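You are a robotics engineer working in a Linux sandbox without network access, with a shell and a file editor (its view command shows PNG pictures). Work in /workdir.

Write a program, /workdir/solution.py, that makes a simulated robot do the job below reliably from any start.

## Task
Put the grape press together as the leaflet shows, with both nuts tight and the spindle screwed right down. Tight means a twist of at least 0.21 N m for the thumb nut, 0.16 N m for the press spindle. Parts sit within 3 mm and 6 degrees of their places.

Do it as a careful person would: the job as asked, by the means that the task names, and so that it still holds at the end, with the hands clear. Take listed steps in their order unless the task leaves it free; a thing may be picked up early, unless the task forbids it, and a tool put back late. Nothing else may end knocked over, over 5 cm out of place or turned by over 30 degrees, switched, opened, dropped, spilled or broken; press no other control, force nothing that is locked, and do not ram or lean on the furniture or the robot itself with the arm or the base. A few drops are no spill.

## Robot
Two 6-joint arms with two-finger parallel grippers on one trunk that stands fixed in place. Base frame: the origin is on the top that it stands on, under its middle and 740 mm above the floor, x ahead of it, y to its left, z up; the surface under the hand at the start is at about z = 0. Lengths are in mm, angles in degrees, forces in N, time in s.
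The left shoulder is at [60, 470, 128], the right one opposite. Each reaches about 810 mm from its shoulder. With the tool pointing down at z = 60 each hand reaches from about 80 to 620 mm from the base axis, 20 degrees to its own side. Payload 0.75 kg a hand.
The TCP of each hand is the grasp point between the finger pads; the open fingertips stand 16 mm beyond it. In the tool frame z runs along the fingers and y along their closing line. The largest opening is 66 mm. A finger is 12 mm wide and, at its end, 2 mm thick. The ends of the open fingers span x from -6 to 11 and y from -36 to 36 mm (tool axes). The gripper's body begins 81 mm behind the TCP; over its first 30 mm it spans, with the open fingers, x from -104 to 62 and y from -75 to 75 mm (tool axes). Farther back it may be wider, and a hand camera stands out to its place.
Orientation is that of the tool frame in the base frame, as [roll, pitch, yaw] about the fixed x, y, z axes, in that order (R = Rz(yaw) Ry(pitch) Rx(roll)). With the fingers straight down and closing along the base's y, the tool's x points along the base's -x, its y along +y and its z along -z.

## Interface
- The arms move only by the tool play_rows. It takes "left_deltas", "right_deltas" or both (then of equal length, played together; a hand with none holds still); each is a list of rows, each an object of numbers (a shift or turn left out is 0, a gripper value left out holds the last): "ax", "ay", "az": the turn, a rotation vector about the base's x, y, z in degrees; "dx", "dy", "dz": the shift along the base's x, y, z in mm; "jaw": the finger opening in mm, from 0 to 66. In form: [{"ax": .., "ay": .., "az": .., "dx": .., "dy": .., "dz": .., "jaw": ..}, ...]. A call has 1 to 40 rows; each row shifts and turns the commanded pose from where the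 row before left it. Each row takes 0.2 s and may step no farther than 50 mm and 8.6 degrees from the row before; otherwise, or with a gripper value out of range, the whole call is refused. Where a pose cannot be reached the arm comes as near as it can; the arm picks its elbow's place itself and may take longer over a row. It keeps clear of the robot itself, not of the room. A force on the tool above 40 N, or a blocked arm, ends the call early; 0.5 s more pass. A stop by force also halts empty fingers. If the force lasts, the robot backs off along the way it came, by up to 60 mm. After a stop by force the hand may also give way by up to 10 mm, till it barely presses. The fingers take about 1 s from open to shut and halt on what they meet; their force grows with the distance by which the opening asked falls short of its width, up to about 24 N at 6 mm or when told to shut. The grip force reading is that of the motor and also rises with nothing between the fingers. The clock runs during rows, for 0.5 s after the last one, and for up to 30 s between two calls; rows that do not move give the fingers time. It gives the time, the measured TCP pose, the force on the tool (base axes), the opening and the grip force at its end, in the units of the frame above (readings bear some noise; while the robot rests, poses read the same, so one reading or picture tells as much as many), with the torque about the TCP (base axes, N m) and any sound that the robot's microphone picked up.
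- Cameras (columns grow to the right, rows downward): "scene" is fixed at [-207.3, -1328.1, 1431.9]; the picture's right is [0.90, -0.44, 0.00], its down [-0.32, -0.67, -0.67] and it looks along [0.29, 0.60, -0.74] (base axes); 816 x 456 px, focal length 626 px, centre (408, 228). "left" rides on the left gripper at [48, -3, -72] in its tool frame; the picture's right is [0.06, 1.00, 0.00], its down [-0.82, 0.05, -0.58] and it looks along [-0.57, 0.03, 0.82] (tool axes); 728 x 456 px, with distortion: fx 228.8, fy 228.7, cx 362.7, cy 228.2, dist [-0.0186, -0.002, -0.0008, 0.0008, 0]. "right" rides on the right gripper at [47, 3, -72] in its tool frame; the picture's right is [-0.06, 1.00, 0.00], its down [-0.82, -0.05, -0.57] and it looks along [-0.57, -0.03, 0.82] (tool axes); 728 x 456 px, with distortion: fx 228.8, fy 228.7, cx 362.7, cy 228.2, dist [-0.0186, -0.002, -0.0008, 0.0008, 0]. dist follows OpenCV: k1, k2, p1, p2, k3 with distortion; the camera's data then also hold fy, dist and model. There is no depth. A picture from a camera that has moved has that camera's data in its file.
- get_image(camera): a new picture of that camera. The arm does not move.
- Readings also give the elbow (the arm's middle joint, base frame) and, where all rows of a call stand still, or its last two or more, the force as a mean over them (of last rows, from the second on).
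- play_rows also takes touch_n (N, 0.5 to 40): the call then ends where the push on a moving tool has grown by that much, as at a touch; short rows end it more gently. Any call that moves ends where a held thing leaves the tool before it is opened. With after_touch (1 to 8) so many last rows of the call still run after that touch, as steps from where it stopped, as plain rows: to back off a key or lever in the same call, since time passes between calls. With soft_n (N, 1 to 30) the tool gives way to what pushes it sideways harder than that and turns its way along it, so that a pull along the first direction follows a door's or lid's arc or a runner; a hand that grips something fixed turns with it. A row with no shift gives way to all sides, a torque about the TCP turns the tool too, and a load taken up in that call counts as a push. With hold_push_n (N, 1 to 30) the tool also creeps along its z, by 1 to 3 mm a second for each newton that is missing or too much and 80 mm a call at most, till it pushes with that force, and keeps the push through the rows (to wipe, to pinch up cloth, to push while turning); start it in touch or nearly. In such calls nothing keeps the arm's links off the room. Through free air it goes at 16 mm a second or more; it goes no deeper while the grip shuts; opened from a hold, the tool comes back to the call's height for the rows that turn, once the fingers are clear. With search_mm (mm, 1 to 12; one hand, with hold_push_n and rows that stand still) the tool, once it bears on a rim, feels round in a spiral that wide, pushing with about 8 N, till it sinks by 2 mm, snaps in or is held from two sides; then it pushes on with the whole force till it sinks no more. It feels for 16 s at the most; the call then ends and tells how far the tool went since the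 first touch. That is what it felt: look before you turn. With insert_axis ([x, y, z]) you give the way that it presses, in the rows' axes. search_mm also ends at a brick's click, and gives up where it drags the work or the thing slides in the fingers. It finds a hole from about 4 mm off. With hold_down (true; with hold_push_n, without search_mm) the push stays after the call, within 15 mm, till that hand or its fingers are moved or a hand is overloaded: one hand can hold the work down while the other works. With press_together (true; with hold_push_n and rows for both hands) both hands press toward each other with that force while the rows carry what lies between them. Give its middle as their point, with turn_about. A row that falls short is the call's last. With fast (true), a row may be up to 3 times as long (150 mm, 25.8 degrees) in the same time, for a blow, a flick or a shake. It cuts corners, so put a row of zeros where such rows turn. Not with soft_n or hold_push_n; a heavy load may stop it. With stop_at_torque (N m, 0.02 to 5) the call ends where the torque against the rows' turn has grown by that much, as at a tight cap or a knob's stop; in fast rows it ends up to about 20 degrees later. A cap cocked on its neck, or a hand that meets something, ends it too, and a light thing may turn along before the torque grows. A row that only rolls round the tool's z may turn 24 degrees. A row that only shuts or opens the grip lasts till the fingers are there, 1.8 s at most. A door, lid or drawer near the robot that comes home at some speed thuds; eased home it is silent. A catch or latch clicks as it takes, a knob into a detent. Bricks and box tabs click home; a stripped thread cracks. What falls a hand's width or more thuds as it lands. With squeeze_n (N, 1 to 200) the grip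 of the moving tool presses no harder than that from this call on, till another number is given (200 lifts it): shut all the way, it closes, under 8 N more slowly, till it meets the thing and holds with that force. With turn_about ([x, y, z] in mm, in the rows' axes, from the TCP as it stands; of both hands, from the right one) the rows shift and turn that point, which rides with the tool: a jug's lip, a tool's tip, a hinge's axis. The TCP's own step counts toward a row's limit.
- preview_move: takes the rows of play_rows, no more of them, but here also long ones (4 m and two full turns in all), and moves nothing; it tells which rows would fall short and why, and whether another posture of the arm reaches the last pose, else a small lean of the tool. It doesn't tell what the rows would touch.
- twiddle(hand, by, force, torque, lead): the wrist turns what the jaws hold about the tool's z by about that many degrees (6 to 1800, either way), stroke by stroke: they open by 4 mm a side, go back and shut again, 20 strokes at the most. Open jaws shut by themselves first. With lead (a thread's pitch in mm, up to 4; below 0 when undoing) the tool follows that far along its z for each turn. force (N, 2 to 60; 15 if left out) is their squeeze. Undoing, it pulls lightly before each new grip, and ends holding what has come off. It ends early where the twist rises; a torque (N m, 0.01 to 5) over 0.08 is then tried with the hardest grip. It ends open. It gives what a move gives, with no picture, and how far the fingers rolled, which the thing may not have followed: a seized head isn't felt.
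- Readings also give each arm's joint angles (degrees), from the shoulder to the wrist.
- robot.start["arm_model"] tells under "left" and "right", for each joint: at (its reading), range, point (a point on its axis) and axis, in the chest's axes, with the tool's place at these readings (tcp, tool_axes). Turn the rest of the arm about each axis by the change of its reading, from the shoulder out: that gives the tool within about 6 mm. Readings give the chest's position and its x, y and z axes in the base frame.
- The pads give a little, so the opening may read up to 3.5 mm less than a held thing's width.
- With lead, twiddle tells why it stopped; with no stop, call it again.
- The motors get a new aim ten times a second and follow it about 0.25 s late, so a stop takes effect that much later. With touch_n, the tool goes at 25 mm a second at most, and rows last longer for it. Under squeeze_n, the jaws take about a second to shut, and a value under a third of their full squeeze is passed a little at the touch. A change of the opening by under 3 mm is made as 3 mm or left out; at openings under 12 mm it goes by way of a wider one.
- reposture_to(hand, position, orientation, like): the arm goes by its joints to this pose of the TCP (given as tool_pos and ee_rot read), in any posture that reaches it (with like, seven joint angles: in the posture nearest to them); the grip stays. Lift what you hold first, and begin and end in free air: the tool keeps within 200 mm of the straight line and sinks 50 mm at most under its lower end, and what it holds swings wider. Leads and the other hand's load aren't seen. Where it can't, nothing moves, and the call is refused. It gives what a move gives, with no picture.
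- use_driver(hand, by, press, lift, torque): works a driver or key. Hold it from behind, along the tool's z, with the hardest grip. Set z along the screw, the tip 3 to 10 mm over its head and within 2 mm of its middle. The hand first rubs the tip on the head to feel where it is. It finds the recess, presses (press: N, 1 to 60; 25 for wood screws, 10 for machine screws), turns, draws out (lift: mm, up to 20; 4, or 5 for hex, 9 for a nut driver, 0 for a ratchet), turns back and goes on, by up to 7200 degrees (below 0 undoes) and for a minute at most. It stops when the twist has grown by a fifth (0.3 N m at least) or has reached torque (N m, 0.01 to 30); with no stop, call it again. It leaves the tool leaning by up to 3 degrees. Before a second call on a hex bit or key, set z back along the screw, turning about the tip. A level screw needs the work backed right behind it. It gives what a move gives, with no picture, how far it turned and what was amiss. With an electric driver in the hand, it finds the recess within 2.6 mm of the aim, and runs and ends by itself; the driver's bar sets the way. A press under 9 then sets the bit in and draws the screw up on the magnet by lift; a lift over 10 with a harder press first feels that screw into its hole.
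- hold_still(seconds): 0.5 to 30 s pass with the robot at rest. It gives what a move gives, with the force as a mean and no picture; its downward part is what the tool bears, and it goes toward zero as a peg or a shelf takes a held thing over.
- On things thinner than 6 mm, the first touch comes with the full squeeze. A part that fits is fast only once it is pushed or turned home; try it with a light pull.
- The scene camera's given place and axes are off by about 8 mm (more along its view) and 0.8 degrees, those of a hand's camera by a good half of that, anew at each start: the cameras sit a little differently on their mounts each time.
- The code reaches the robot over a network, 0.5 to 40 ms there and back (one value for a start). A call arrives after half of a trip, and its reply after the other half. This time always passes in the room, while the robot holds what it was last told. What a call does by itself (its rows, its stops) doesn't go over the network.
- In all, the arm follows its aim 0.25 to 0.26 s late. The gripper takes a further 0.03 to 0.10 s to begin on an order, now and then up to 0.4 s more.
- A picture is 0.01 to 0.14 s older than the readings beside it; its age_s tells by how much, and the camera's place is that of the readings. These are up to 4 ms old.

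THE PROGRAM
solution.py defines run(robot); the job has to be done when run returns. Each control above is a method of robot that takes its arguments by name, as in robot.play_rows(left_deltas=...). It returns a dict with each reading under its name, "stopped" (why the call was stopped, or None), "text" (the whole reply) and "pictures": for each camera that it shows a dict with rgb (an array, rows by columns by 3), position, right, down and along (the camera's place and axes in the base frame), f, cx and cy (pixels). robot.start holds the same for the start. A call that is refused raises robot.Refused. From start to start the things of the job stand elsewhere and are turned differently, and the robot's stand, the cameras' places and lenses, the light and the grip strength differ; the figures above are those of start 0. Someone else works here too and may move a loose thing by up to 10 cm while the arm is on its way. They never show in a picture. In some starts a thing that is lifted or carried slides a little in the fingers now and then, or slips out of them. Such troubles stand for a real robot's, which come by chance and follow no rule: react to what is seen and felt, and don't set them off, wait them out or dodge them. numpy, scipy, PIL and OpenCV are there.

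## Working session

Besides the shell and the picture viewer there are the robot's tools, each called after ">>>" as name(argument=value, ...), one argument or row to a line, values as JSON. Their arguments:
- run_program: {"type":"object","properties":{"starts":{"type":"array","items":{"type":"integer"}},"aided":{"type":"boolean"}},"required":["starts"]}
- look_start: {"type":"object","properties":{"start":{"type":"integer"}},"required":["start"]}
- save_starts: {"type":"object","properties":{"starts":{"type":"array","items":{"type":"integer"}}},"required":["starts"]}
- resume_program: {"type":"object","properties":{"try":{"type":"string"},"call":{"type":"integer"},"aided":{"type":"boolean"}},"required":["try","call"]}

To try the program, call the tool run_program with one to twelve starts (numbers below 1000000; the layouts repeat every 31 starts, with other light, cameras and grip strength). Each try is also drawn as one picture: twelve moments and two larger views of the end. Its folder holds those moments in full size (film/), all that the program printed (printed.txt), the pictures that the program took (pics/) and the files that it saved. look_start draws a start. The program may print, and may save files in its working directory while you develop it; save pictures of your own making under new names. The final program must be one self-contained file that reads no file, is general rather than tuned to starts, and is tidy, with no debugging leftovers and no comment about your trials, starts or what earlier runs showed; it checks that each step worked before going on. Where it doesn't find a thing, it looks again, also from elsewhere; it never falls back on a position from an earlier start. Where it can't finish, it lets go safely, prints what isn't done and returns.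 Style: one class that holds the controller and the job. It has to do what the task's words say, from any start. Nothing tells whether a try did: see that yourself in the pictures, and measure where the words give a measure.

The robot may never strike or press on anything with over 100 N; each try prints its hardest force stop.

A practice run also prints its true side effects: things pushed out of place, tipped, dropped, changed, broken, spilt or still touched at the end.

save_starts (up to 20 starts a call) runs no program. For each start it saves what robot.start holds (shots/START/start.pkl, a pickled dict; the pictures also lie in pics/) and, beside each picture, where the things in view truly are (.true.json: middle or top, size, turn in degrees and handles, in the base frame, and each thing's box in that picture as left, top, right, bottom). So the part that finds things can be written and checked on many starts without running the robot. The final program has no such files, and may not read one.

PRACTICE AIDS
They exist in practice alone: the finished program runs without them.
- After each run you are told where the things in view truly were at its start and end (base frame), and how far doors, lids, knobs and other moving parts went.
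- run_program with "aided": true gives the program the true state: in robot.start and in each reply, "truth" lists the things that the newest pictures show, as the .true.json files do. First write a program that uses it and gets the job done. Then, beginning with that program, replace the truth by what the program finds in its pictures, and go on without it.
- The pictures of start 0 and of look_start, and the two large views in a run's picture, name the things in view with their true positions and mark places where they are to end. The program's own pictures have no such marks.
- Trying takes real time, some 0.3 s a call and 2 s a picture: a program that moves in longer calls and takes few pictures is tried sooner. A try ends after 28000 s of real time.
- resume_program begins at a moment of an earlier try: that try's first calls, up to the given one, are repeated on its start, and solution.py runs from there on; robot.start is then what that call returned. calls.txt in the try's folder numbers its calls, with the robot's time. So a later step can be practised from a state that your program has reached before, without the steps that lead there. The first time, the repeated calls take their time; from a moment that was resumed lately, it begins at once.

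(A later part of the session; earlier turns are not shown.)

```bash
cd /workdir/src; cat i_screw.py j_job.py x_dev.py s1.py s2.py build.sh
```

```text
    # ------------------------------------------------------------ screwing

    def stance(self, thing):
        """The arm, the least leaning turn of its tool and the lean with which it can roll over the thing."""
        spot, best = carry(thing.pose, (0, 0, thing.shape.thread.grip)), None
        arms = sorted(self.arms.values(), key=lambda arm: apart(thing.pose, SHOULDER[arm.side]))
        for lean, arm in product(range(self.least_lean, 40, 2), arms):
            turn = pointing(heading(spot - SHOULDER[arm.side][:3, 3]), lean)
            postures = [self.posture(arm, shift(*spot) @ turn @ shift(z=-16 - back)) for back in (0, thing.shape.thread.lift + 8)]
            if all(joints is not None and joint_room(arm.side, joints) > 1 for joints in postures):
                return arm, turn, lean
        raise Setback(f"the {thing.name} is out of reach")

    def roll(self, arm, angle, step=8.0, **options):
        """Turns the wrist alone to this angle."""
        aim = np.r_[arm.aim[:5], angle]
        return self.send(arm, np.linspace(arm.aim, aim, int(abs(angle - arm.aim[5]) / step) + 2)[1:], **options)

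    def wrist_twist(self, arm):
        return np.dot(arm.torque, -links(arm.side, arm.joints)[2][:3, 2])

    def gauge(self, arm, thing):
        """Sees how far down a thing is on its thread, and how it is turned."""
        view = self.view(self.snap(arm))
        if not (self.observe(view, self.pan) or self.observe(view, self.pan, 10, 20)):
            self.pan.lost = True
            raise Setback("the pan is not where it was")
        turns = (0, -15, 15, -35, 35, -60, 60, 90) if thing.shape.period else (0,)
        for turn in turns:
            result = best_fit(view, thing.shape, thing.pose @ about(2, turn), (0.5, 0.5, 3, 0.7, 0.7, 10), 5, self.solids([thing]), enough=0.6)
            if result.match > 0.45:
                change = twist(inverse(thing.pose) @ result.pose)
                thing.pose = thing.pose @ frame((0, 0, change[2]), (0, 0, change[5]))
                return
        raise Setback(f"the {thing.name} is not seen on its thread")

    def take_turn(self, arm, thing, turn, first, look):
        """Takes a new grip on a thing to be screwed, with the wrist rolled back to about first."""
        thread = thing.shape.thread

        def joints(roll, back):
            tool = shift(*carry(thing.pose, (0, 0, thread.grip))) @ turn @ about(2, roll)
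            return self.reaching(arm, tool @ shift(-2, 0, -16 - back), 4)

        def in_phase():
            """The roll at which the fingers close at right angles to the handle."""
            rolls = np.arange(first, first + 180, 2)
            return rolls[np.abs((turn @ about(2, rolls))[:, :3, 1] @ thing.pose[:3, 1]).argmin()] if thing.shape.period else first

        self.relax(arm)
        self.set_jaw(arm, thread.width + 14)
        if thread.lift:
            self.glide(arm, self.reaching(arm, self.tool(arm) @ shift(z=-thread.lift), 4), 9)
        self.roll(arm, joints(in_phase(), 0)[5])
        if look:
            self.gauge(arm, thing)
        if thread.lift:
            self.settle(arm, joints(in_phase(), thread.lift), 2.5)
            self.glide(arm, joints(in_phase(), 0), 8)
        self.settle(arm, joints(in_phase(), 0), 1.2)
        self.relax(arm)
        self.set_jaw(arm, 0)
        arm.width = thread.width
        if not self.holds(arm):
            raise Setback(f"the grip on the {thing.name} failed")

    def wind(self, arm, thing, angle, step, **options):
        """Turns the gripped thing on till the wrist is at this angle; tells whether it got there."""
        before = arm.joints[5]
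        ran = self.roll(arm, angle, step, **options)
        turned = arm.joints[5] - before
        thing.pose = thing.pose @ frame((0, 0, -turned / 360 * thing.shape.thread.pitch), (0, 0, -turned))
        return ran

    def screw_down(self, thing):
        thread = thing.shape.thread
        arm, turn, lean = self.stance(thing)
        swing = 90 if thing.shape.period else 115 if lean < 10 else np.degrees(np.arcsin(0.16 / np.sin(np.radians(lean))))
        tool = shift(*carry(thing.pose, (0, 0, thread.grip))) @ turn @ shift(-2, 0, -16)
        self.inspect(arm, thing, tool)
        self.approach(arm, thing, inverse(thing.pose) @ tool, thread.width)
        self.gauge(arm, thing)
        middle, unseen = arm.joints[5], np.inf
        if not thread.lift:
            self.glide(arm, self.reaching(arm, shift(*carry(thing.pose, (0, 0, thread.grip))) @ turn @ shift(-2, 0, -16), 4), 8)
        for _ in range(int(thread.turns * 180 / swing) + 12):
            self.take_turn(arm, thing, turn, -swing - 30 * (thing.shape.period > 0), look := unseen > 170)
            unseen = 2 * swing + (0 if look else unseen)
            if self.wind(arm, thing, middle + swing, 6, stop_at_torque=0.18):
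                continue
            self.take_turn(arm, thing, turn, -6 - 84 * (thing.shape.period > 0), True)
            unseen = np.inf
            for _ in range(5):
                self.wind(arm, thing, arm.aim[5] + 4, 2)
                if self.wrist_twist(arm) > thread.tight:
                    break
            else:
                continue
            if (inverse(self.pan.pose) @ thing.pose)[2, 3] < thread.seat + 2.5:
                thing.firm = True
                break
        self.relax(arm)
        self.set_jaw(arm, thread.width + 14)
        self.glide(arm, self.backed_off(arm, self.tool(arm), thing), 8)
        if not thing.firm:
            raise Setback(f"the {thing.name} does not screw down")

    # ------------------------------------------------------------ the job

    def stock_rack(self, rack):
        """Sees which of the rack's staves still stand in it; the others are lost."""
        view = self.view(self.look_at(self.nearest_arm(rack.pose), carry(rack.pose, (0, 0, 60)), 270))
        self.observe(view, rack)
        for stave in self.named("stave"):
            if stave.base is rack and not self.behold_member(view, stave):
                stave.base, stave.firm, stave.lost = None, False, True

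    def search(self, thing):
        """Finds a thing again that was moved or has fallen."""
        if thing is self.pan:
            return self.find_pan_again()
        if thing.base is not None and thing.base is not self.pan and not thing.lost:
            self.search(thing.base)
            return self.stock_rack(thing.base)
        members = [member for member in self.things if member.base is thing]
        looks = looks_of(thing.shape)
        if members:
            looks = [at_rest(joined([(member.shape, inverse(thing.pose) @ member.pose) for member in [thing] + members]),
                             np.eye(4), 360, thing.shape.patch)]
        arm, thing.lost = self.nearest_arm(thing.pose), True
        near = ([self.look_at(arm, (*thing.pose[:2, 3], 0), 380, swing=swing)] for swing in (0, 50))
        own, pose = self.find(arm, looks, near, members)
        if own is None:
            raise Setback(f"the {thing.name} was not found")
        turn = heading((inverse(thing.pose) @ pose @ own.rest)[:, 0])
        alike = about(2, wrapped(turn, own.period or 1) - turn) if own is thing.shape else np.eye(4)
        self.relocate(thing, pose @ own.rest @ alike)
        thing.base, thing.rest, thing.lost = None, own.rest, False

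    def rise(self, arm):
        """Takes the hand out of a tight spot."""
        if self.clearance(arm, arm.joints, self.obstacles(arm)) < 12:
            tool = self.tool(arm)
            for way in (50, 35, 20):
                if (joints := self.posture(arm, shift(z=way) @ tool if arm.held else tool @ shift(z=-way), 8)) is not None:
                    self.glide(arm, joints, 8)
                    break

    def set_aside(self, arm):
        """Puts down what the hand holds."""
        thing, options = arm.held, []
        thing.pose = self.tool(arm) @ arm.grip
        for place in self.resting_places(thing, [arm.side])[:15]:
            rise, solids = self.headroom(thing, seat_of(place), place.depth), self.obstacles(arm)
            for turn in range(0, 360, thing.shape.period or 15):
                tool = seat_of(place) @ about(2, turn) @ inverse(arm.grip)
                options.append((self.effort(arm, tool, arm.width, place.depth, rise, solids) + len(options) / 50,
                                target(place.base, place.seat @ about(2, turn), place.depth)))
        cost, place = min(options, key=lambda option: option[0], default=(np.inf, None))
        if cost == np.inf:
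            raise Setback(f"there is no place to put the {thing.name} down")
        self.put(arm, place)

    def recover(self):
        """After a setback: frees the hands and finds what is lost."""
        for arm in self.arms.values():
            arm.watching = False
            if arm.held and not self.holds(arm):
                arm.held.pose, arm.held.lost, arm.held = self.tool(arm) @ arm.grip, True, None
            self.rise(arm)
        for arm in self.arms.values():
            if arm.held:
                self.set_aside(arm)
        for thing in self.things:
            if thing.lost:
                self.set_jaw(self.nearest_arm(thing.pose), WIDE)
                self.search(thing)

    def take_stock(self):
        """Clears the hands from the middle, calibrates the arms and finds all the parts."""
        for arm in self.arms.values():
            self.take_aim(arm)
            self.play(arm, np.linspace(arm.joints, arm.joints + (0, -7, 0, 0, 4, 0), 4)[1:])
        for arm in self.arms.values():
            arm.shots = self.survey(arm, 330)
        shots = [shot for arm in self.arms.values() for shot in arm.shots]
        self.calibrate(shots)
        leaflets = self.candidates(shots[2::4] + shots[3::4], LEAFLET, self.solids())
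        self.unknown[0] = box((100, 800), (-700, 700), (0, 100))
        if leaflets and leaflets[0].match > 0.75:
            self.add("leaflet", LEAFLET, leaflets[0].pose)
            del self.unknown[1]
        for side, name, own in STOCK:
            arm = self.arms[side]
            look, pose = self.find(arm, [FULL_RACK] if own is RACK else looks_of(own), (arm.shots, self.other(arm).shots))
            if look is None:
                raise Setback(f"the {name} was not found")
            thing = self.add(name, own, pose @ look.rest)
            thing.rest = look.rest
            for slot in SLOTS if own is RACK else ():
                self.add("stave", STAVE, pose @ slot, thing)
        del self.unknown[0]

    def named(self, name):
        return [thing for thing in self.things if thing.name == name]

    def find_pan_again(self):
        old, arm = level(self.pan.pose), self.nearest_arm(self.pan.pose)
        for swing, distance in ((0, 320), (40, 380), (-40, 420)):
            view = self.view(self.look_at(arm, carry(old, (0, 0, RING_TOP)), distance, swing=swing, lean=10))
            guesses = [shift(*guess[:2, 3] - old[:2, 3]) @ old @ about(2, turn)
                       for guess in likely_places(view, PAN, 1) + [old] for turn in (0, -8, 8, -15, 15)]
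            result = max((best_fit(view, PAN, guess, (10, 10, 3, 1, 1, 8), 4, self.solids([self.pan])) for guess in guesses), key=merit)
            if merit(result) > 0.55:
                self.pan.lost = False
                return self.relocate(self.pan, result.pose @ about(2, right_way_round([view], result.pose)))
        raise Setback("the pan was not seen again")

    def bring(self, thing, place):
        """Picks the thing up for this place, by way of a stopover if need be; gives the plan."""
        for _ in range(3):
            picks, places = self.picks(thing), self.places(thing, place)
            plan = self.pair(thing, picks, places, place) or self.stopover(thing, picks, places, place)
            if plan is None:
                break
            self.pick(plan)
            if plan.place.base is self.pan:
                return plan
            self.put(plan.arm, plan.place)
        raise Setback(f"no grasp takes the {thing.name} to its place")

    def fit_part(self, name, seat, depth):
        self.finish(self.bring(self.named(name)[0], target(self.pan, seat, depth)))

    def finish(self, plan):
        """Puts the held part in its place and makes sure that it sits there."""
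        self.put(plan.arm, plan.place)
        seen = self.inspect(plan.arm, plan.thing, self.tool(plan.arm))
        off = inverse(seat_of(plan.place)) @ plan.thing.pose
        if not seen or length(off[:3, 3]) > 3.5 or tilt(off) > 4:
            raise Setback(f"the {plan.thing.name} does not sit in its place")
        plan.thing.pose, plan.thing.firm = seat_of(plan.place), True

    def next_stave(self):
        """The plan for the stave that had best go in next: the hard pockets first, with an eye to all the others."""
        staves = [stave for stave in self.named("stave") if stave.base is not self.pan]
        pockets = [target(self.pan, about(2, 30 * k) @ shift(POCKET_RADIUS, 0, FLOOR) @ about(2, 90), RING_TOP - FLOOR) for k in range(12)]
        pockets = [pocket for pocket in pockets if all(stave.base is not self.pan or apart(stave.pose, seat_of(pocket)) > 15
                                                       for stave in self.named("stave"))]
        picks, places = [self.picks(stave) for stave in staves], [self.places(staves[0], pocket) for pocket in pockets]
        plans = [[self.pair(stave, own, there, pocket) for there, pocket in zip(places, pockets)] for stave, own in zip(staves, picks)]
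        costs = [[plan.cost if plan else 40 for plan in row] for row in plans]
        chosen = [plans[row][column] for row, column in zip(*linear_sum_assignment(costs)) if plans[row][column]]
        if not chosen:
            return self.stopover(staves[0], picks[0], places[0], pockets[0])
        return max(chosen, key=lambda plan: 2 * plan.placing - plan.cost + 3 * (not plan.arm.parked)
                   + 6 * (abs(plan.place.seat[1, 3]) < 1))

    def fit_stave(self):
        plan = self.next_stave()
        self.pick(plan)
        if plan.place.base is self.pan:
            self.finish(plan)
        else:
            self.put(plan.arm, plan.place)

    def fitted(self, name):
        return all(thing.base is self.pan and thing.firm for thing in self.named(name))

    def work(self, steps):
        """Does the steps in their order, each till its parts are fitted."""
        setbacks, shaken = 0, False
        while shaken or (step := next((step for name, step in steps if not self.fitted(name)), None)):
            try:
                self.recover() if shaken else step()
                shaken = False
            except Setback as setback:
                print(f"Setback: {setback}.")
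                setbacks, shaken = setbacks + 1, True
                if setbacks > MOST_SETBACKS:
                    raise


# ======== development harness
import pickle, time, traceback, sys, base64, zlib, io, os
np.set_printoptions(linewidth=200, suppress=True, precision=1)
LOG = open('log.txt', 'w')
def say(*a): print(*a, file=LOG, flush=True)
TRACE = open('trace.txt', 'w')
class Rec:
    def __init__(s, r, n=0): s.r = r; s.start = r.start; s.Refused = r.Refused; s.n = n; s.last = r.start; s.truth = {}
    def __getattr__(s, n):
        def f(**k):
            s.n += 1
            try: o = getattr(s.r, n)(**k)
            except s.r.Refused as e: say(s.n, n, 'REFUSED', e); raise
            if n != 'get_image':
                s.last = o; h = k.get('hand') or ('left' if 'left_deltas' in k else 'right'); rows = k.get(h + '_deltas', [])
                print(s.n, n[:5], h[0], len(rows), 'd', np.array([sum(r.get(a, 0) for r in rows) for a in ('dx', 'dy', 'dz', 'ax', 'ay', 'az')]), 'p', np.array(o[h + '_tool_pos']), 'q', np.delete(o[h + '_joint angles'], 2), 'F', o[h + '_force'], 'T', o[h + '_ft_torque'], 'g', o[h + '_finger_gap'], o[h + '_finger_force'], 'STOP' * bool(o.get('stopped')), file=TRACE, flush=True)
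                notes = [l for l in o['text'].split('\n') if not l.startswith(('left_', 'right_', 'time', 'chest', 'truth'))]
                if o.get('stopped') or n != 'play_rows' or any(w in o['text'] for w in ('reach', 'sound', 'hear')): say(s.n, n, (o.get('stopped') or '')[:90], '|', ' '.join(x for x in notes if 'joints allow' not in x)[:300])
            else: s.truth = o.get('truth')
            return o
        return f
SHAPES = {k: v for k, v in globals().items() if isinstance(v, Record) and hasattr(v, 'solids')}
class Pk(pickle.Pickler):
    def persistent_id(s, o): return next((k for k, v in SHAPES.items() if v is o), None)
class Up(pickle.Unpickler):
    def persistent_load(s, k): return SHAPES[k]
_best_fit = best_fit; FITS = []; CUR = Record(n=0)
def best_fit(view, own, guess, spread, tries, *a, **k):
    r = _best_fit(view, own, guess, spread, tries, *a, **k)
    name = next((k for k, v in SHAPES.items() if v is own), 'group')
    if r.pose is not None:
        FITS.append((view.n, own.edges[::1] if name == 'group' else None, name, view.pose, r.pose, r.match, guess))
        if CUR.n: say('    fit', view.n, name, f'{r.match:.2f}/{r.share:.2f}', 'd', twist(inverse(guess) @ r.pose), 'at', r.pose[:3, 3])
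    elif CUR.n: say('    fit', view.n, name, 'none')
    return r
class Dev(Assembler):
    def snap(s, arm):
        shot = super().snap(arm); shot.n = s.robot.n; p = shot.picture
        cv2.imwrite(f'v{shot.n}.png', p['rgb'][..., ::-1]); META[shot.n] = dict(pic={k: v for k, v in p.items() if k != 'rgb'}, side=arm.side, joints=shot.joints, gap=shot.gap, truth=s.robot.truth, grip=arm.grip if arm.held else None)
        return shot
    def view(s, shot):
        v = super().view(shot); v.n = shot.n
        if shot.n in META: META[shot.n].update(camera=v.pose, tool=s.tool(shot.arm, shot.joints))
        return v
    def send(s, arm, aims, **k):
        q0, a0 = arm.joints.copy(), arm.aim.copy(); ok = super().send(arm, aims, **k); r = s.robot.last
        JOINTS.append(dict(n=s.robot.n, side=arm.side, q0=q0, a0=a0, aims=np.array(aims), a=arm.aim.copy(), q=arm.joints.copy(), ok=ok, held=arm.held and arm.held.name, F=r[arm.side + '_force'], T=r[arm.side + '_ft_torque'], opt=k)); return ok
    def mark(s, tag):
        for a in s.arms.values(): a.shots = []
        pickle.dump((META, FITS), open('meta.pkl', 'wb'))
        b = io.BytesIO(); Pk(b).dump({k: v for k, v in vars(s).items() if k != 'robot'}); open(f'state{s.robot.n}.pkl', 'wb').write(b.getvalue())
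        say(f'== {tag} call {s.robot.n} t={s.robot.last.get("time", 0):.0f} cpu={time.process_time():.0f}')
    def pick(s, p):
        say(s.robot.n, 'pick', p.thing.name, p.arm.side, 'at', p.thing.pose[:3, 3], 'w', p.width, 'tilt', round(180 - tilt(p.thing.pose @ p.hold)), 'cost', round(p.cost, 1), 'to', seat_of(p.place)[:3, 3])
        super().pick(p); say(s.robot.n, '  gap', p.arm.gap)
    def sight(s, arm, base):
        r = super().sight(arm, base); t = arm.held
        say(s.robot.n, '  sight', r, 'grip change', twist(shift(*-PAD) @ arm.grip @ inverse(arm.first_grip) @ shift(*PAD)), 'on base', twist(inverse(base.pose) @ t.pose) if base else '', 'tilt', round(tilt(t.pose), 1)); s.truths(t.name.split()[-1], 'pan'); return r
    def truths(s, *names):
        for o in s.robot.truth or []:
            if any(n in o['name'] for n in names): say('      truth', {k: v for k, v in o.items() if k not in ('box', 'size')})
    def line_up(s, arm, j):
        n = s.robot.n; g = super().line_up(arm, j); d = arm.joints.copy(); d[1] = g[1]
        say(s.robot.n, '  line_up', s.robot.n - n, 'calls; miss', (s.tool(arm, d) @ arm.grip - s.tool(arm, g) @ arm.grip)[:3, 3], 'ang', twist(s.tool(arm) @ inverse(s.tool(arm, j)))[3:], 'lead', (arm.lead - LEAD).ravel()); return g
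    def height_over(s, arm, p):
        h = super().height_over(arm, p); say(s.robot.n, f'  height {h:.1f} of {p.depth} off', (s.tool(arm) @ arm.grip - seat_of(p))[:2, 3], 'F', s.robot.last[arm.side + '_force'], 'gap', arm.gap); return h
    def recover(s):
        say(s.robot.n, 'RECOVER'); s.mark('trouble'); s.scene()
        super().recover(); s.mark('recovered')
    def scene(s, *names):
        if s.robot.start.get('truth') is not None:
            cv2.imwrite(f'scene{s.robot.n + 1}.png', s.robot.get_image(camera='scene')['pictures']['scene']['rgb'][..., ::-1]); s.truths(*names)
    def where(s, arm, tag=''):
        r = s.robot.last; P = inverse(s.pan.pose) @ s.tool(arm) @ arm.grip
        say(s.robot.n, tag, 'at', P[:3, 3], 'tilt', round(tilt(P), 1), 'roll', round(arm.joints[5], 1), 'F', r[arm.side + '_force'], 'T', r[arm.side + '_ft_torque'], 'g', arm.gap, r[arm.side + '_finger_force'], 'sound' if 'sound' in r['text'] else '')
    def wind(s, arm, thing, *a, **k):
        q = arm.joints[5]; ran = super().wind(arm, thing, *a, **k); r = s.robot.last; P = inverse(s.pan.pose) @ s.tool(arm) @ shift(z=16)
        say(s.robot.n, f'  wind {q:.0f}>{arm.joints[5]:.0f} {ran} twist {s.wrist_twist(arm):.2f} tips', P[:3, 3], 'F', r[arm.side + '_force'], 'T', r[arm.side + '_ft_torque'], 'g', arm.gap); return ran
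    def gauge(s, arm, thing):
        p = thing.pose; super().gauge(arm, thing); say(s.robot.n, '  gauge', (inverse(s.pan.pose) @ thing.pose)[:3, 3], 'change', twist(inverse(p) @ thing.pose)[[2, 5]])
    def stance(s, thing):
        r = super().stance(thing); say(s.robot.n, 'stance', r[0].side, r[2]); return r
    def finish(s, p):
        super().finish(p); s.mark(p.thing.name)
META = {}; JOINTS = []
_print = print
def print(*a, **k):
    if 'file' not in k: say('!!', *a)
    _print(*a, **k)
def run(robot):
    d = Dev.__new__(Dev) if STATE else Dev(Rec(robot, RESUME))
    try:
        if STATE:
            vars(d).update(Up(io.BytesIO(zlib.decompress(base64.b64decode(STATE)))).load()); d.robot = Rec(robot, RESUME); CUR.n = 1
            for a in d.arms.values(): vars(a).setdefault('lead', LEAD.copy()); vars(a).setdefault('watching', False)
            for t in d.things: vars(t).setdefault('lost', False)
            if 'left_tool_pos' in robot.start: d.sense(robot.start)
        script(d)
    except Exception as e:
        say(traceback.format_exc()); print('FAILED', d.robot.n, repr(e))
    finally:
        pickle.dump((META, FITS), open('meta.pkl', 'wb')); pickle.dump(JOINTS, open('joints.pkl', 'wb')); d.mark('end')
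MOST_SETBACKS = 5
def script(d):
    d.take_stock(); d.mark('stock'); CUR.n = 1
    quick = abs(d.pan.pose[1, 3] + 115) < 12 and abs(d.pan.pose[0, 3] - 382) < 15 and abs(heading(d.pan.pose[:, 0]) + 95) < 4
    steps = [('drain board', lambda: d.fit_part('drain board', shift(z=FLOOR), 14)), ('stave', d.fit_stave),
             ('hoop', lambda: d.fit_part('hoop', shift(z=100) @ about(2, 15), 14)),
             ('pressing plate', lambda: d.fit_part('pressing plate', shift(z=57.3), 10 if quick else 61)),
             ('beam', lambda: d.fit_part('beam', shift(z=POST_TOP), STUD_TOP - POST_TOP))]
    d.work(steps[:1] + steps[3:] if quick else steps)
def script(d):
    arm = d.arms['right']; nut = arm.held
    d.release(arm); nut.base, nut.pose = d.pan, d.pan.pose @ shift(115, 0, 177.5)
    d.least_lean = 20
    d.screw_down(nut); d.mark('nut1'); d.least_lean = 0; d.scene('pan')
    nut = d.named('thumb nut')[1]
    plan = d.bring(nut, target(d.pan, shift(-115, 0, 177.5), 10.5)); d.put(plan.arm, plan.place); d.mark('nut2 on')
    d.screw_down(nut); d.mark('nut2'); d.scene('pan')
    sp = d.named('spindle')[0]
    plan = d.bring(sp, target(d.pan, shift(z=155), 23)); d.mark('spindle held'); d.put(plan.arm, plan.place); d.mark('spindle on')
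    d.screw_down(sp)
#!/bin/bash
# build.sh script.py [run_dir call]  -> development solution.py
cd /workdir/src
cat [a-j]_*.py x_dev.py > ../solution.py
if [ -n "$2" ]; then python -c "
import zlib,base64;print('RESUME=$3;STATE=',repr(base64.b64encode(zlib.compress(open('/workdir/runs/$2/state$3.pkl','rb').read())).decode()))" >> ../solution.py; else echo "RESUME=0;STATE=None" >> ../solution.py; fi
cat $1 >> ../solution.py; python -m py_compile ../solution.py
```

```bash
cd /workdir; ls runs/030_start0 | head -80; tail -n 40 runs/030_start0/trace.txt | cut -c1-260; dev/lg 030_start0 'wind|gauge|stance|==' 200 | tail -60
```

```text
calls.txt
film
film.png
joints.pkl
log.txt
meta.pkl
pics
printed.txt
scene635.png
solution.py
state634.pkl
state658.pkl
state871.pkl
trace.txt
v235.png
v239.png
v244.png
v278.png
v310.png
v341.png
v373.png
v401.png
v431.png
v463.png
v494.png
v522.png
v554.png
v580.png
v614.png
v622.png
v639.png
v642.png
v648.png
v650.png
v661.png
v668.png
v673.png
v694.png
v713.png
v734.png
v755.png
v772.png
v787.png
v805.png
v826.png
v844.png
v865.png
830 play_ r 1 d [  3.4   1.2 -10.7  -0.7   0.5  -0.2] p [391.5  -6.4 193.4] q [ 54.5  40.1  36.5  -0.1  92.1 -50.6] F [3.9, 4.4, 2.6] T [-0.16, 0.16, -0.01] g 43.6 0.1 
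831 play_ r 1 d [0 0 0 0 0 0] p [390.6  -6.2 193.3] q [ 54.4  40.1  36.5   0.2  92.2 -50.6] F [1.1, 1.1, 0.2] T [-0.07, 0.14, -0.01] g 29.0 24.3 
832 play_ r 17 d [  0.    0.    0.   13.3  19.  -98. ] p [393.2  -8.4 194. ] q [54.3 39.9 36.6 -0.2 92.1 49.5] F [-6.1, -11.4, -2.6] T [-0.09, -0.29, 0.05] g 27.7 24.0 
833 play_ r 1 d [ 1.6 -1.9  0.3 -0.3 -0.4  0.3] p [393.2  -8.4 193.9] q [54.3 39.9 36.7 -0.3 92.1 49.6] F [8.9, 12.2, 11.2] T [-0.31, 0.31, 0.05] g 27.7 24.1 
834 play_ r 1 d [0 0 0 0 0 0] p [393.4  -8.5 194.1] q [54.3 39.9 36.6 -0.4 92.1 49.6] F [-3.8, -5.7, -3.4] T [0.12, -0.05, 0.04] g 43.8 0.0 
835 play_ r 13 d [  0.    0.    0.  -13.9 -18.4  97.5] p [393.3  -8.1 191.2] q [ 54.3  39.9  37.3  -0.4  91.6 -50.4] F [6.9, 10.5, 5.1] T [-0.2, 0.15, -0.01] g 43.8 0.2 
836 play_ r 1 d [-5.8 -0.6  9.4  0.5 -0.3  0.5] p [390.5  -7.  191.1] q [ 54.6  39.8  37.3  -0.4  91.8 -50.5] F [6.9, 9.9, 0.5] T [0.24, -0.12, 0.01] g 43.8 0.1 
837 play_ r 1 d [ 0.6  0.8  3.4  0.5 -0.3  0. ] p [390.1  -7.4 194.1] q [ 54.6  39.8  36.8  -0.4  92.2 -50.7] F [9.6, 13.2, 3.2] T [-0.16, 0.1, 0.01] g 43.8 0.1 
838 play_ r 1 d [  2.    0.5 -12.8  -1.2   0.8  -0.1] p [390.3  -7.3 192.3] q [ 54.6  39.5  37.6  -0.5  91.6 -50.6] F [-0.5, -0.6, -2.2] T [0.17, -0.07, 0.01] g 43.8 0.1 
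839 play_ r 1 d [0 0 0 0 0 0] p [391.2  -8.9 192.3] q [ 54.4  39.3  38.   -0.4  91.5 -50.7] F [8.7, 12.7, 10.2] T [-0.35, 0.21, 0.0] g 28.2 23.9 
840 play_ r 17 d [  0.    0.    0.   13.6  18.2 -98.1] p [390.9  -8.4 193.9] q [54.6 40.  36.4 -0.6 92.7 49.6] F [6.6, 7.3, 6.1] T [-0.57, 0.09, 0.03] g 27.7 23.9 
841 play_ r 1 d [ 0.8 -1.  -0.2 -0.4 -0.1  0.3] p [390.9  -8.4 193.9] q [54.6 40.  36.5 -0.5 92.7 49.7] F [6.9, 7.6, 6.4] T [-0.47, 0.06, 0.0] g 27.7 23.5 
842 play_ r 1 d [0 0 0 0 0 0] p [391.2  -8.5 194. ] q [54.6 40.  36.4 -0.7 92.7 49.7] F [-4.3, -5.4, -3.6] T [0.12, 0.0, 0.02] g 43.8 0.0 
843 play_ r 13 d [  0.    0.    0.  -13.7 -17.5  97.8] p [391.   -8.1 194. ] q [ 54.6  40.   36.5  -0.6  92.6 -50.3] F [6.4, 9.8, 5.1] T [-0.23, 0.15, -0.04] g 43.8 0.0 
845 play_ r 1 d [ -0.5   3.6 -12.1  -0.9   0.6   0.2] p [391.2  -6.4 189.7] q [ 54.7  40.9  35.5  -0.7  93.  -50.6] F [-9.5, -13.5, -7.1] T [0.17, -0.16, -0.02] g 43.8 0.0 
846 play_ r 1 d [-1.7 -2.5 22.5  2.2 -1.6  0. ] p [391.6  -5.5 191. ] q [ 54.7  40.7  35.8  -0.6  92.5 -50.7] F [9.5, 14.4, 4.4] T [-0.11, 0.05, -0.02] g 43.8 0.0 
847 play_ r 1 d [ 0.6  0.9  2.2  0.3 -0.2  0. ] p [391.4  -5.7 193.4] q [ 54.7  40.1  36.5  -0.6  92.  -50.6] F [3.2, 1.7, -2.6] T [0.01, -0.08, 0.0] g 43.8 0.1 
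848 play_ r 1 d [-0.9 -1.3 -0.9 -0.3  0.2  0. ] p [390.7  -6.7 194.1] q [ 54.7  39.4  37.6  -0.6  91.3 -50.7] F [12.6, 16.5, 6.4] T [-0.22, 0.14, 0.0] g 43.8 0.0 
849 play_ r 1 d [  2.4   1.  -10.5  -0.7   0.6  -0.1] p [390.8  -6.6 194. ] q [ 54.7  39.3  37.7  -0.6  91.2 -50.7] F [2.1, 2.9, 1.0] T [-0.13, 0.17, -0.03] g 43.8 0.1 
850 play_ r 1 d [0 0 0 0 0 0] p [390.4  -6.1 193.5] q [ 54.7  39.3  37.8  -0.4  91.1 -50.7] F [6.5, 9.4, 4.1] T [-0.2, 0.26, -0.01] g 29.0 23.7 
851 play_ r 17 d [  0.    0.    0.   14.5  19.  -97.8] p [392.9  -8.5 194.5] q [54.5 39.1 38.1 -0.9 91.  49.6] F [1.6, -0.8, -0.1] T [-0.12, -0.11, 0.04] g 27.7 24.0 
852 play_ r 1 d [ 2.2 -1.8  0.4 -0.2 -0.6  0.1] p [392.9  -8.5 194.5] q [54.5 39.1 38.1 -0.9 91.  49.7] F [4.4, 4.0, 3.1] T [-0.27, 0.13, 0.0] g 27.7 24.0 
853 play_ r 1 d [0 0 0 0 0 0] p [392.5  -8.2 194.6] q [54.5 39.1 38.  -0.9 91.  49.8] F [-5.1, -8.1, -4.3] T [0.17, -0.05, -0.03] g 43.8 0.1 
854 play_ r 13 d [  0.    0.    0.  -15.4 -18.6  97.4] p [393.4  -8.2 194.7] q [ 54.5  39.1  38.1  -1.1  90.8 -50.4] F [-0.8, -1.5, -2.7] T [0.05, -0.09, 0.02] g 43.8 0.0 
855 play_ r 1 d [-2.   0.2 -2.9  0.2  1.2  0.1] p [391.3  -7.8 194.7] q [ 54.4  39.1  38.    0.   91.1 -50.5] F [-4.9, -8.1, -5.1] T [0.19, -0.22, -0.04] g 43.8 0.0 
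856 play_ r 1 d [ -1.1   3.  -13.9  -1.1   0.8   0.3] p [390.9  -8.  190.6] q [ 54.4  39.1  38.8   0.   90.6 -50.7] F [3.9, 3.9, 5.3] T [-0.28, 0.12, -0.02] g 43.8 0.0 
857 play_ r 1 d [-0.2  0.2  2.7 -0.1  0.1  0. ] p [390.5  -7.7 189. ] q [ 54.4  39.6  38.2   0.   91.2 -50.6] F [-10.2, -14.3, -6.0] T [0.22, -0.15, 0.02] g 43.8 0.0 
858 play_ r 1 d [-2.2 -3.1 25.5  2.1 -1.5  0. ] p [389.4  -7.9 194.5] q [ 54.5  39.4  37.5   0.   91.9 -50.6] F [9.5, 13.3, 4.0] T [-0.21, 0.15, -0.01] g 43.8 0.1 
859 play_ r 1 d [  1.8   0.5 -13.   -1.2   0.7  -0.2] p [389.8  -7.7 194.8] q [ 54.5  39.3  37.6  -0.1  91.7 -50.6] F [-1.6, -3.6, -2.6] T [0.14, -0.1, 0.01] g 43.8 0.1 
860 play_ r 1 d [0 0 0 0 0 0] p [390.9  -9.9 197.4] q [ 54.4  39.3  37.1  -0.3  92.4 -50.5] F [2.2, 0.4, 2.0] T [-0.17, 0.2, 0.01] g 27.3 24.3 
861 play_ r 17 d [  0.    0.    0.   13.1  18.6 -98. ] p [390.2  -9.1 197.5] q [54.4 39.2 37.2  0.  92.2 49.4] F [8.5, 11.1, 11.5] T [-0.44, 0.13, -0.01] g 27.1 23.4 
862 play_ r 1 d [ 0.8 -1.3  3.  -0.  -0.3  0.4] p [390.2  -9.1 197.6] q [54.4 39.2 37.2  0.1 92.2 49.6] F [-2.6, -3.6, -5.2] T [0.2, -0.21, 0.01] g 27.1 23.5 
863 play_ r 1 d [0 0 0 0 0 0] p [389.8  -9.2 198.3] q [54.4 39.2 37.1  0.1 92.3 49.6] F [-8.3, -11.3, -5.9] T [0.23, -0.17, -0.02] g 44.0 0.0 
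864 play_ r 13 d [  0.    0.    0.  -13.3 -18.5  97.5] p [390.   -9.4 194.1] q [ 54.4  39.1  38.   -0.2  91.7 -50.2] F [-0.6, -0.7, -1.9] T [0.23, -0.09, 0.0] g 44.0 0.0 
866 play_ r 1 d [ -0.6   3.2 -14.6  -1.2   0.8   0.2] p [389.   -8.9 192. ] q [ 54.6  39.4  37.9  -0.2  91.9 -50.5] F [-4.4, -6.6, -1.3] T [0.04, -0.04, -0.02] g 44.0 0.0 
867 play_ r 1 d [ 2.8 -1.   0.4  0.1 -0.1 -0.3] p [389.2  -8.5 191.3] q [ 54.5  39.5  37.8  -0.1  91.9 -50.6] F [-4.6, -6.7, -2.6] T [-0.07, 0.0, 0.0] g 44.0 0.0 
868 play_ r 1 d [ 0.9  0.4  0.7  0.2 -0.1 -0.1] p [390.4  -7.9 190.5] q [ 54.5  40.   37.1  -0.1  92.1 -50.6] F [-11.0, -15.0, -7.7] T [0.18, -0.16, 0.02] g 44.0 0.0 
869 play_ r 1 d [-1.8 -2.5 24.1  2.  -1.5  0. ] p [391.7  -7.1 196.4] q [ 54.4  39.9  36.1  -0.1  92.4 -50.6] F [8.8, 12.0, 3.7] T [-0.26, 0.09, -0.06] g 44.0 0.1 
870 play_ r 1 d [  0.4   1.8 -11.9  -1.1   0.8   0. ] p [392.   -7.  197.1] q [ 54.4  40.   35.9  -0.1  92.4 -50.6] F [-5.6, -7.5, -4.4] T [0.13, -0.14, -0.03] g 44.0 0.0 
871 play_ r 1 d [0 0 0 0 0 0] p [384.5  -2.9 200. ] q [ 55.1  39.8  35.7   0.4  92.8 -50.5] F [1.1, 8.1, 9.5] T [-0.33, 0.37, -0.04] g 17.8 24.0 
```

View /workdir/runs/030_start0/v865.png

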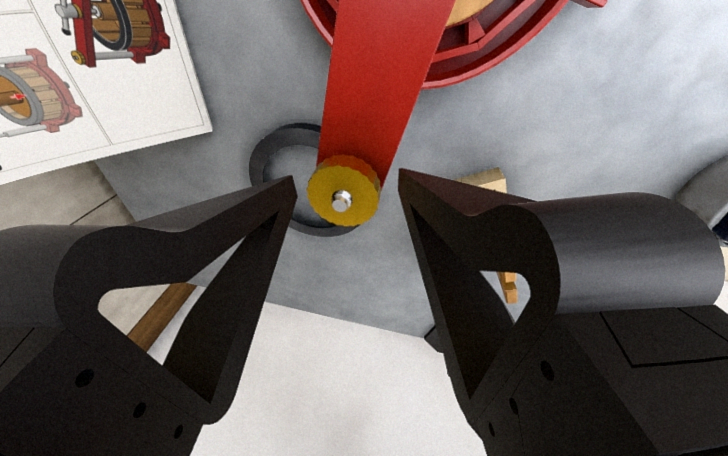

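```bash
cd /workdir; cd dev; ./lg 030_start0 'wind|gauge|stance|==' 200 | tail -60; cat lg
```

```text
#!/bin/bash
# lg run [from-regex] : condensed log
f=$(ls -d /workdir/runs/$1* | head -1)/log.txt
sed -n "/${2:-.}/,\$p" $f | grep -v "^    fit\|'oak stave'\|grape press pan\|^  File\|^    [ ~^a-z]*(.*)$\|~~" | sed "s/lead \[.*//; s/'name': //; s/'centre': //; s/'foot_top_z': //; s/\.0\([],]\)/\1/g" | cut -c1-${3:-170}
```

```bash
cd /workdir; grep -E 'wind|gauge|stance|==' runs/030_start0/log.txt | cut -c1-170 | tail -48
```

```text
576   wind -28>27 True twist 0.11 tips [114.1   1.2 178.3] F [2.1, 2.8, 0.2] T [-0.27, 0.0, 0.04] g 27.7
580   gauge [115.   -0.2 169.9] change [0.2 0.2]
584   wind -28>27 True twist 0.18 tips [113.9   2.8 176.9] F [0.2, -1.4, 0.8] T [-0.19, -0.26, 0.08] g 27.7
592   wind -28>27 True twist 0.11 tips [114.4   1.6 178.4] F [2.0, -0.4, 3.0] T [-0.47, 0.19, 0.02] g 27.5
601   wind -28>27 True twist 0.10 tips [114.2   1.9 176.9] F [0.1, 0.7, 0.8] T [-0.18, -0.13, 0.03] g 27.7
610   wind -28>27 True twist 0.17 tips [114.3   1.6 177.2] F [0.4, -0.3, -0.9] T [-0.39, -0.1, 0.05] g 27.5
614   gauge [115.   -0.2 169.1] change [0.1 0.1]
618   wind -28>-3 False twist -0.19 tips [113.2   1.6 176.2] F [0.1, 0.8, -0.1] T [0.1, 0.05, -0.16] g 27.1
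622   gauge [115.   -0.2 168.4] change [-0.1 -0. ]
629   wind -7>-4 True twist 0.19 tips [113.1   1.6 177.9] F [1.6, -1.5, -2.8] T [0.14, -0.16, 0.21] g 27.1
630   wind -4>-0 True twist 0.29 tips [113.2   1.7 178. ] F [1.3, -1.5, 0.1] T [-0.13, -0.14, 0.24] g 27.1
631   wind -0>3 True twist 0.42 tips [113.3   1.8 178.1] F [0.3, -0.6, 0.7] T [-0.04, -0.3, 0.37] g 27.1
== nut1 call 634 t=946 cpu=7
== nut2 on call 658 t=979 cpu=9
658 stance right 12
668   gauge [-114.8    0.5  175.8] change [0.1 0.3]
673   gauge [-114.8    0.5  177.2] change [-0.8  1.3]
680   wind -51>49 True twist 0.12 tips [-115.8    3.7  185.1] F [-4.2, -8.4, -0.5] T [-0.06, -0.14, 0.09] g 27.7
690   wind -51>49 True twist 0.07 tips [-115.7    4.5  186.6] F [-1.3, -5.8, -1.9] T [-0.07, -0.26, 0.02] g 27.5
694   gauge [-114.8    0.5  175.4] change [-0.3  0.5]
699   wind -51>49 True twist 0.09 tips [-115.9    1.2  181.6] F [-1.1, -1.6, 0.1] T [0.01, -0.17, 0.07] g 27.7
709   wind -51>49 True twist 0.09 tips [-115.9    2.1  180.2] F [-0.3, -2.2, -0.4] T [-0.05, -0.15, 0.06] g 27.7
713   gauge [-114.9    0.5  175.2] change [0.3 3.8]
720   wind -51>50 True twist 0.11 tips [-116.5    0.9  178.6] F [-1.8, -5.1, -0.4] T [-0.1, -0.09, 0.09] g 27.5
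730   wind -51>50 True twist 0.06 tips [-116.8    2.6  179.7] F [0.3, -0.7, 1.2] T [-0.11, -0.24, 0.01] g 27.7
734   gauge [-114.9    0.5  174.5] change [-0.1  2.3]
741   wind -51>50 True twist 0.05 tips [-115.7    2.   179.9] F [-10.1, -13.9, -7.3] T [0.08, -0.25, 0.02] g 27.7
751   wind -51>49 True twist 0.09 tips [-115.3    2.2  180.1] F [-1.2, -4.7, -0.3] T [-0.11, -0.24, 0.04] g 27.7
755   gauge [-114.9    0.5  173.9] change [0.  0.6]
760   wind -51>49 True twist 0.10 tips [-116.2    1.1  179.2] F [-9.5, -13.4, -6.6] T [0.01, -0.27, 0.06] g 27.7
768   wind -51>50 True twist 0.06 tips [-115.8    0.6  179.3] F [-7.3, -11.5, -2.2] T [0.03, -0.14, 0.04] g 27.5
772   gauge [-114.9    0.5  173.3] change [ 0.3 -0.3]
777   wind -51>49 True twist 0.05 tips [-116.     0.6  180.2] F [-9.1, -14.0, -6.1] T [0.02, -0.25, 0.01] g 27.7
783   wind -50>50 True twist 0.10 tips [-116.3    0.2  177.1] F [4.2, 6.9, 3.2] T [-0.5, 0.17, 0.07] g 27.7
787   gauge [-114.9    0.5  172.8] change [-0.5  2.6]
791   wind -51>50 True twist 0.09 tips [-114.9    1.2  184.4] F [-2.6, -4.4, -0.3] T [-0.04, -0.16, 0.06] g 27.3
801   wind -51>49 True twist 0.07 tips [-115.2   -0.1  179.5] F [-7.5, -7.9, -1.2] T [-0.03, -0.26, 0.03] g 27.7
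805   gauge [-114.9    0.5  172.9] change [0.5 2.3]
812   wind -51>50 True twist 0.11 tips [-116.     1.7  179.6] F [-0.8, -3.4, -0.3] T [-0.08, -0.17, 0.08] g 27.7
822   wind -51>50 True twist 0.09 tips [-115.4    0.1  181.3] F [7.8, 12.5, 11.7] T [-0.51, 0.19, 0.05] g 27.5
826   gauge [-114.9    0.5  171.5] change [-0.2  0.7]
832   wind -51>50 True twist 0.11 tips [-115.5    2.6  178.6] F [-6.1, -11.4, -2.6] T [-0.09, -0.29, 0.05] g 27.7
840   wind -51>50 True twist 0.08 tips [-115.2    0.3  178.5] F [6.6, 7.3, 6.1] T [-0.57, 0.09, 0.03] g 27.7
844   gauge [-114.9    0.5  170.7] change [0.3 0.4]
851   wind -51>50 True twist 0.07 tips [-115.4    2.5  178.8] F [1.6, -0.8, -0.1] T [-0.12, -0.11, 0.04] g 27.7
861   wind -51>50 True twist 0.02 tips [-114.6   -0.5  181.8] F [8.5, 11.1, 11.5] T [-0.44, 0.13, -0.01] g 27.1
865   gauge [-114.9    0.5  170.1] change [0.3 1. ]
== end call 871 t=1303 cpu=14
```

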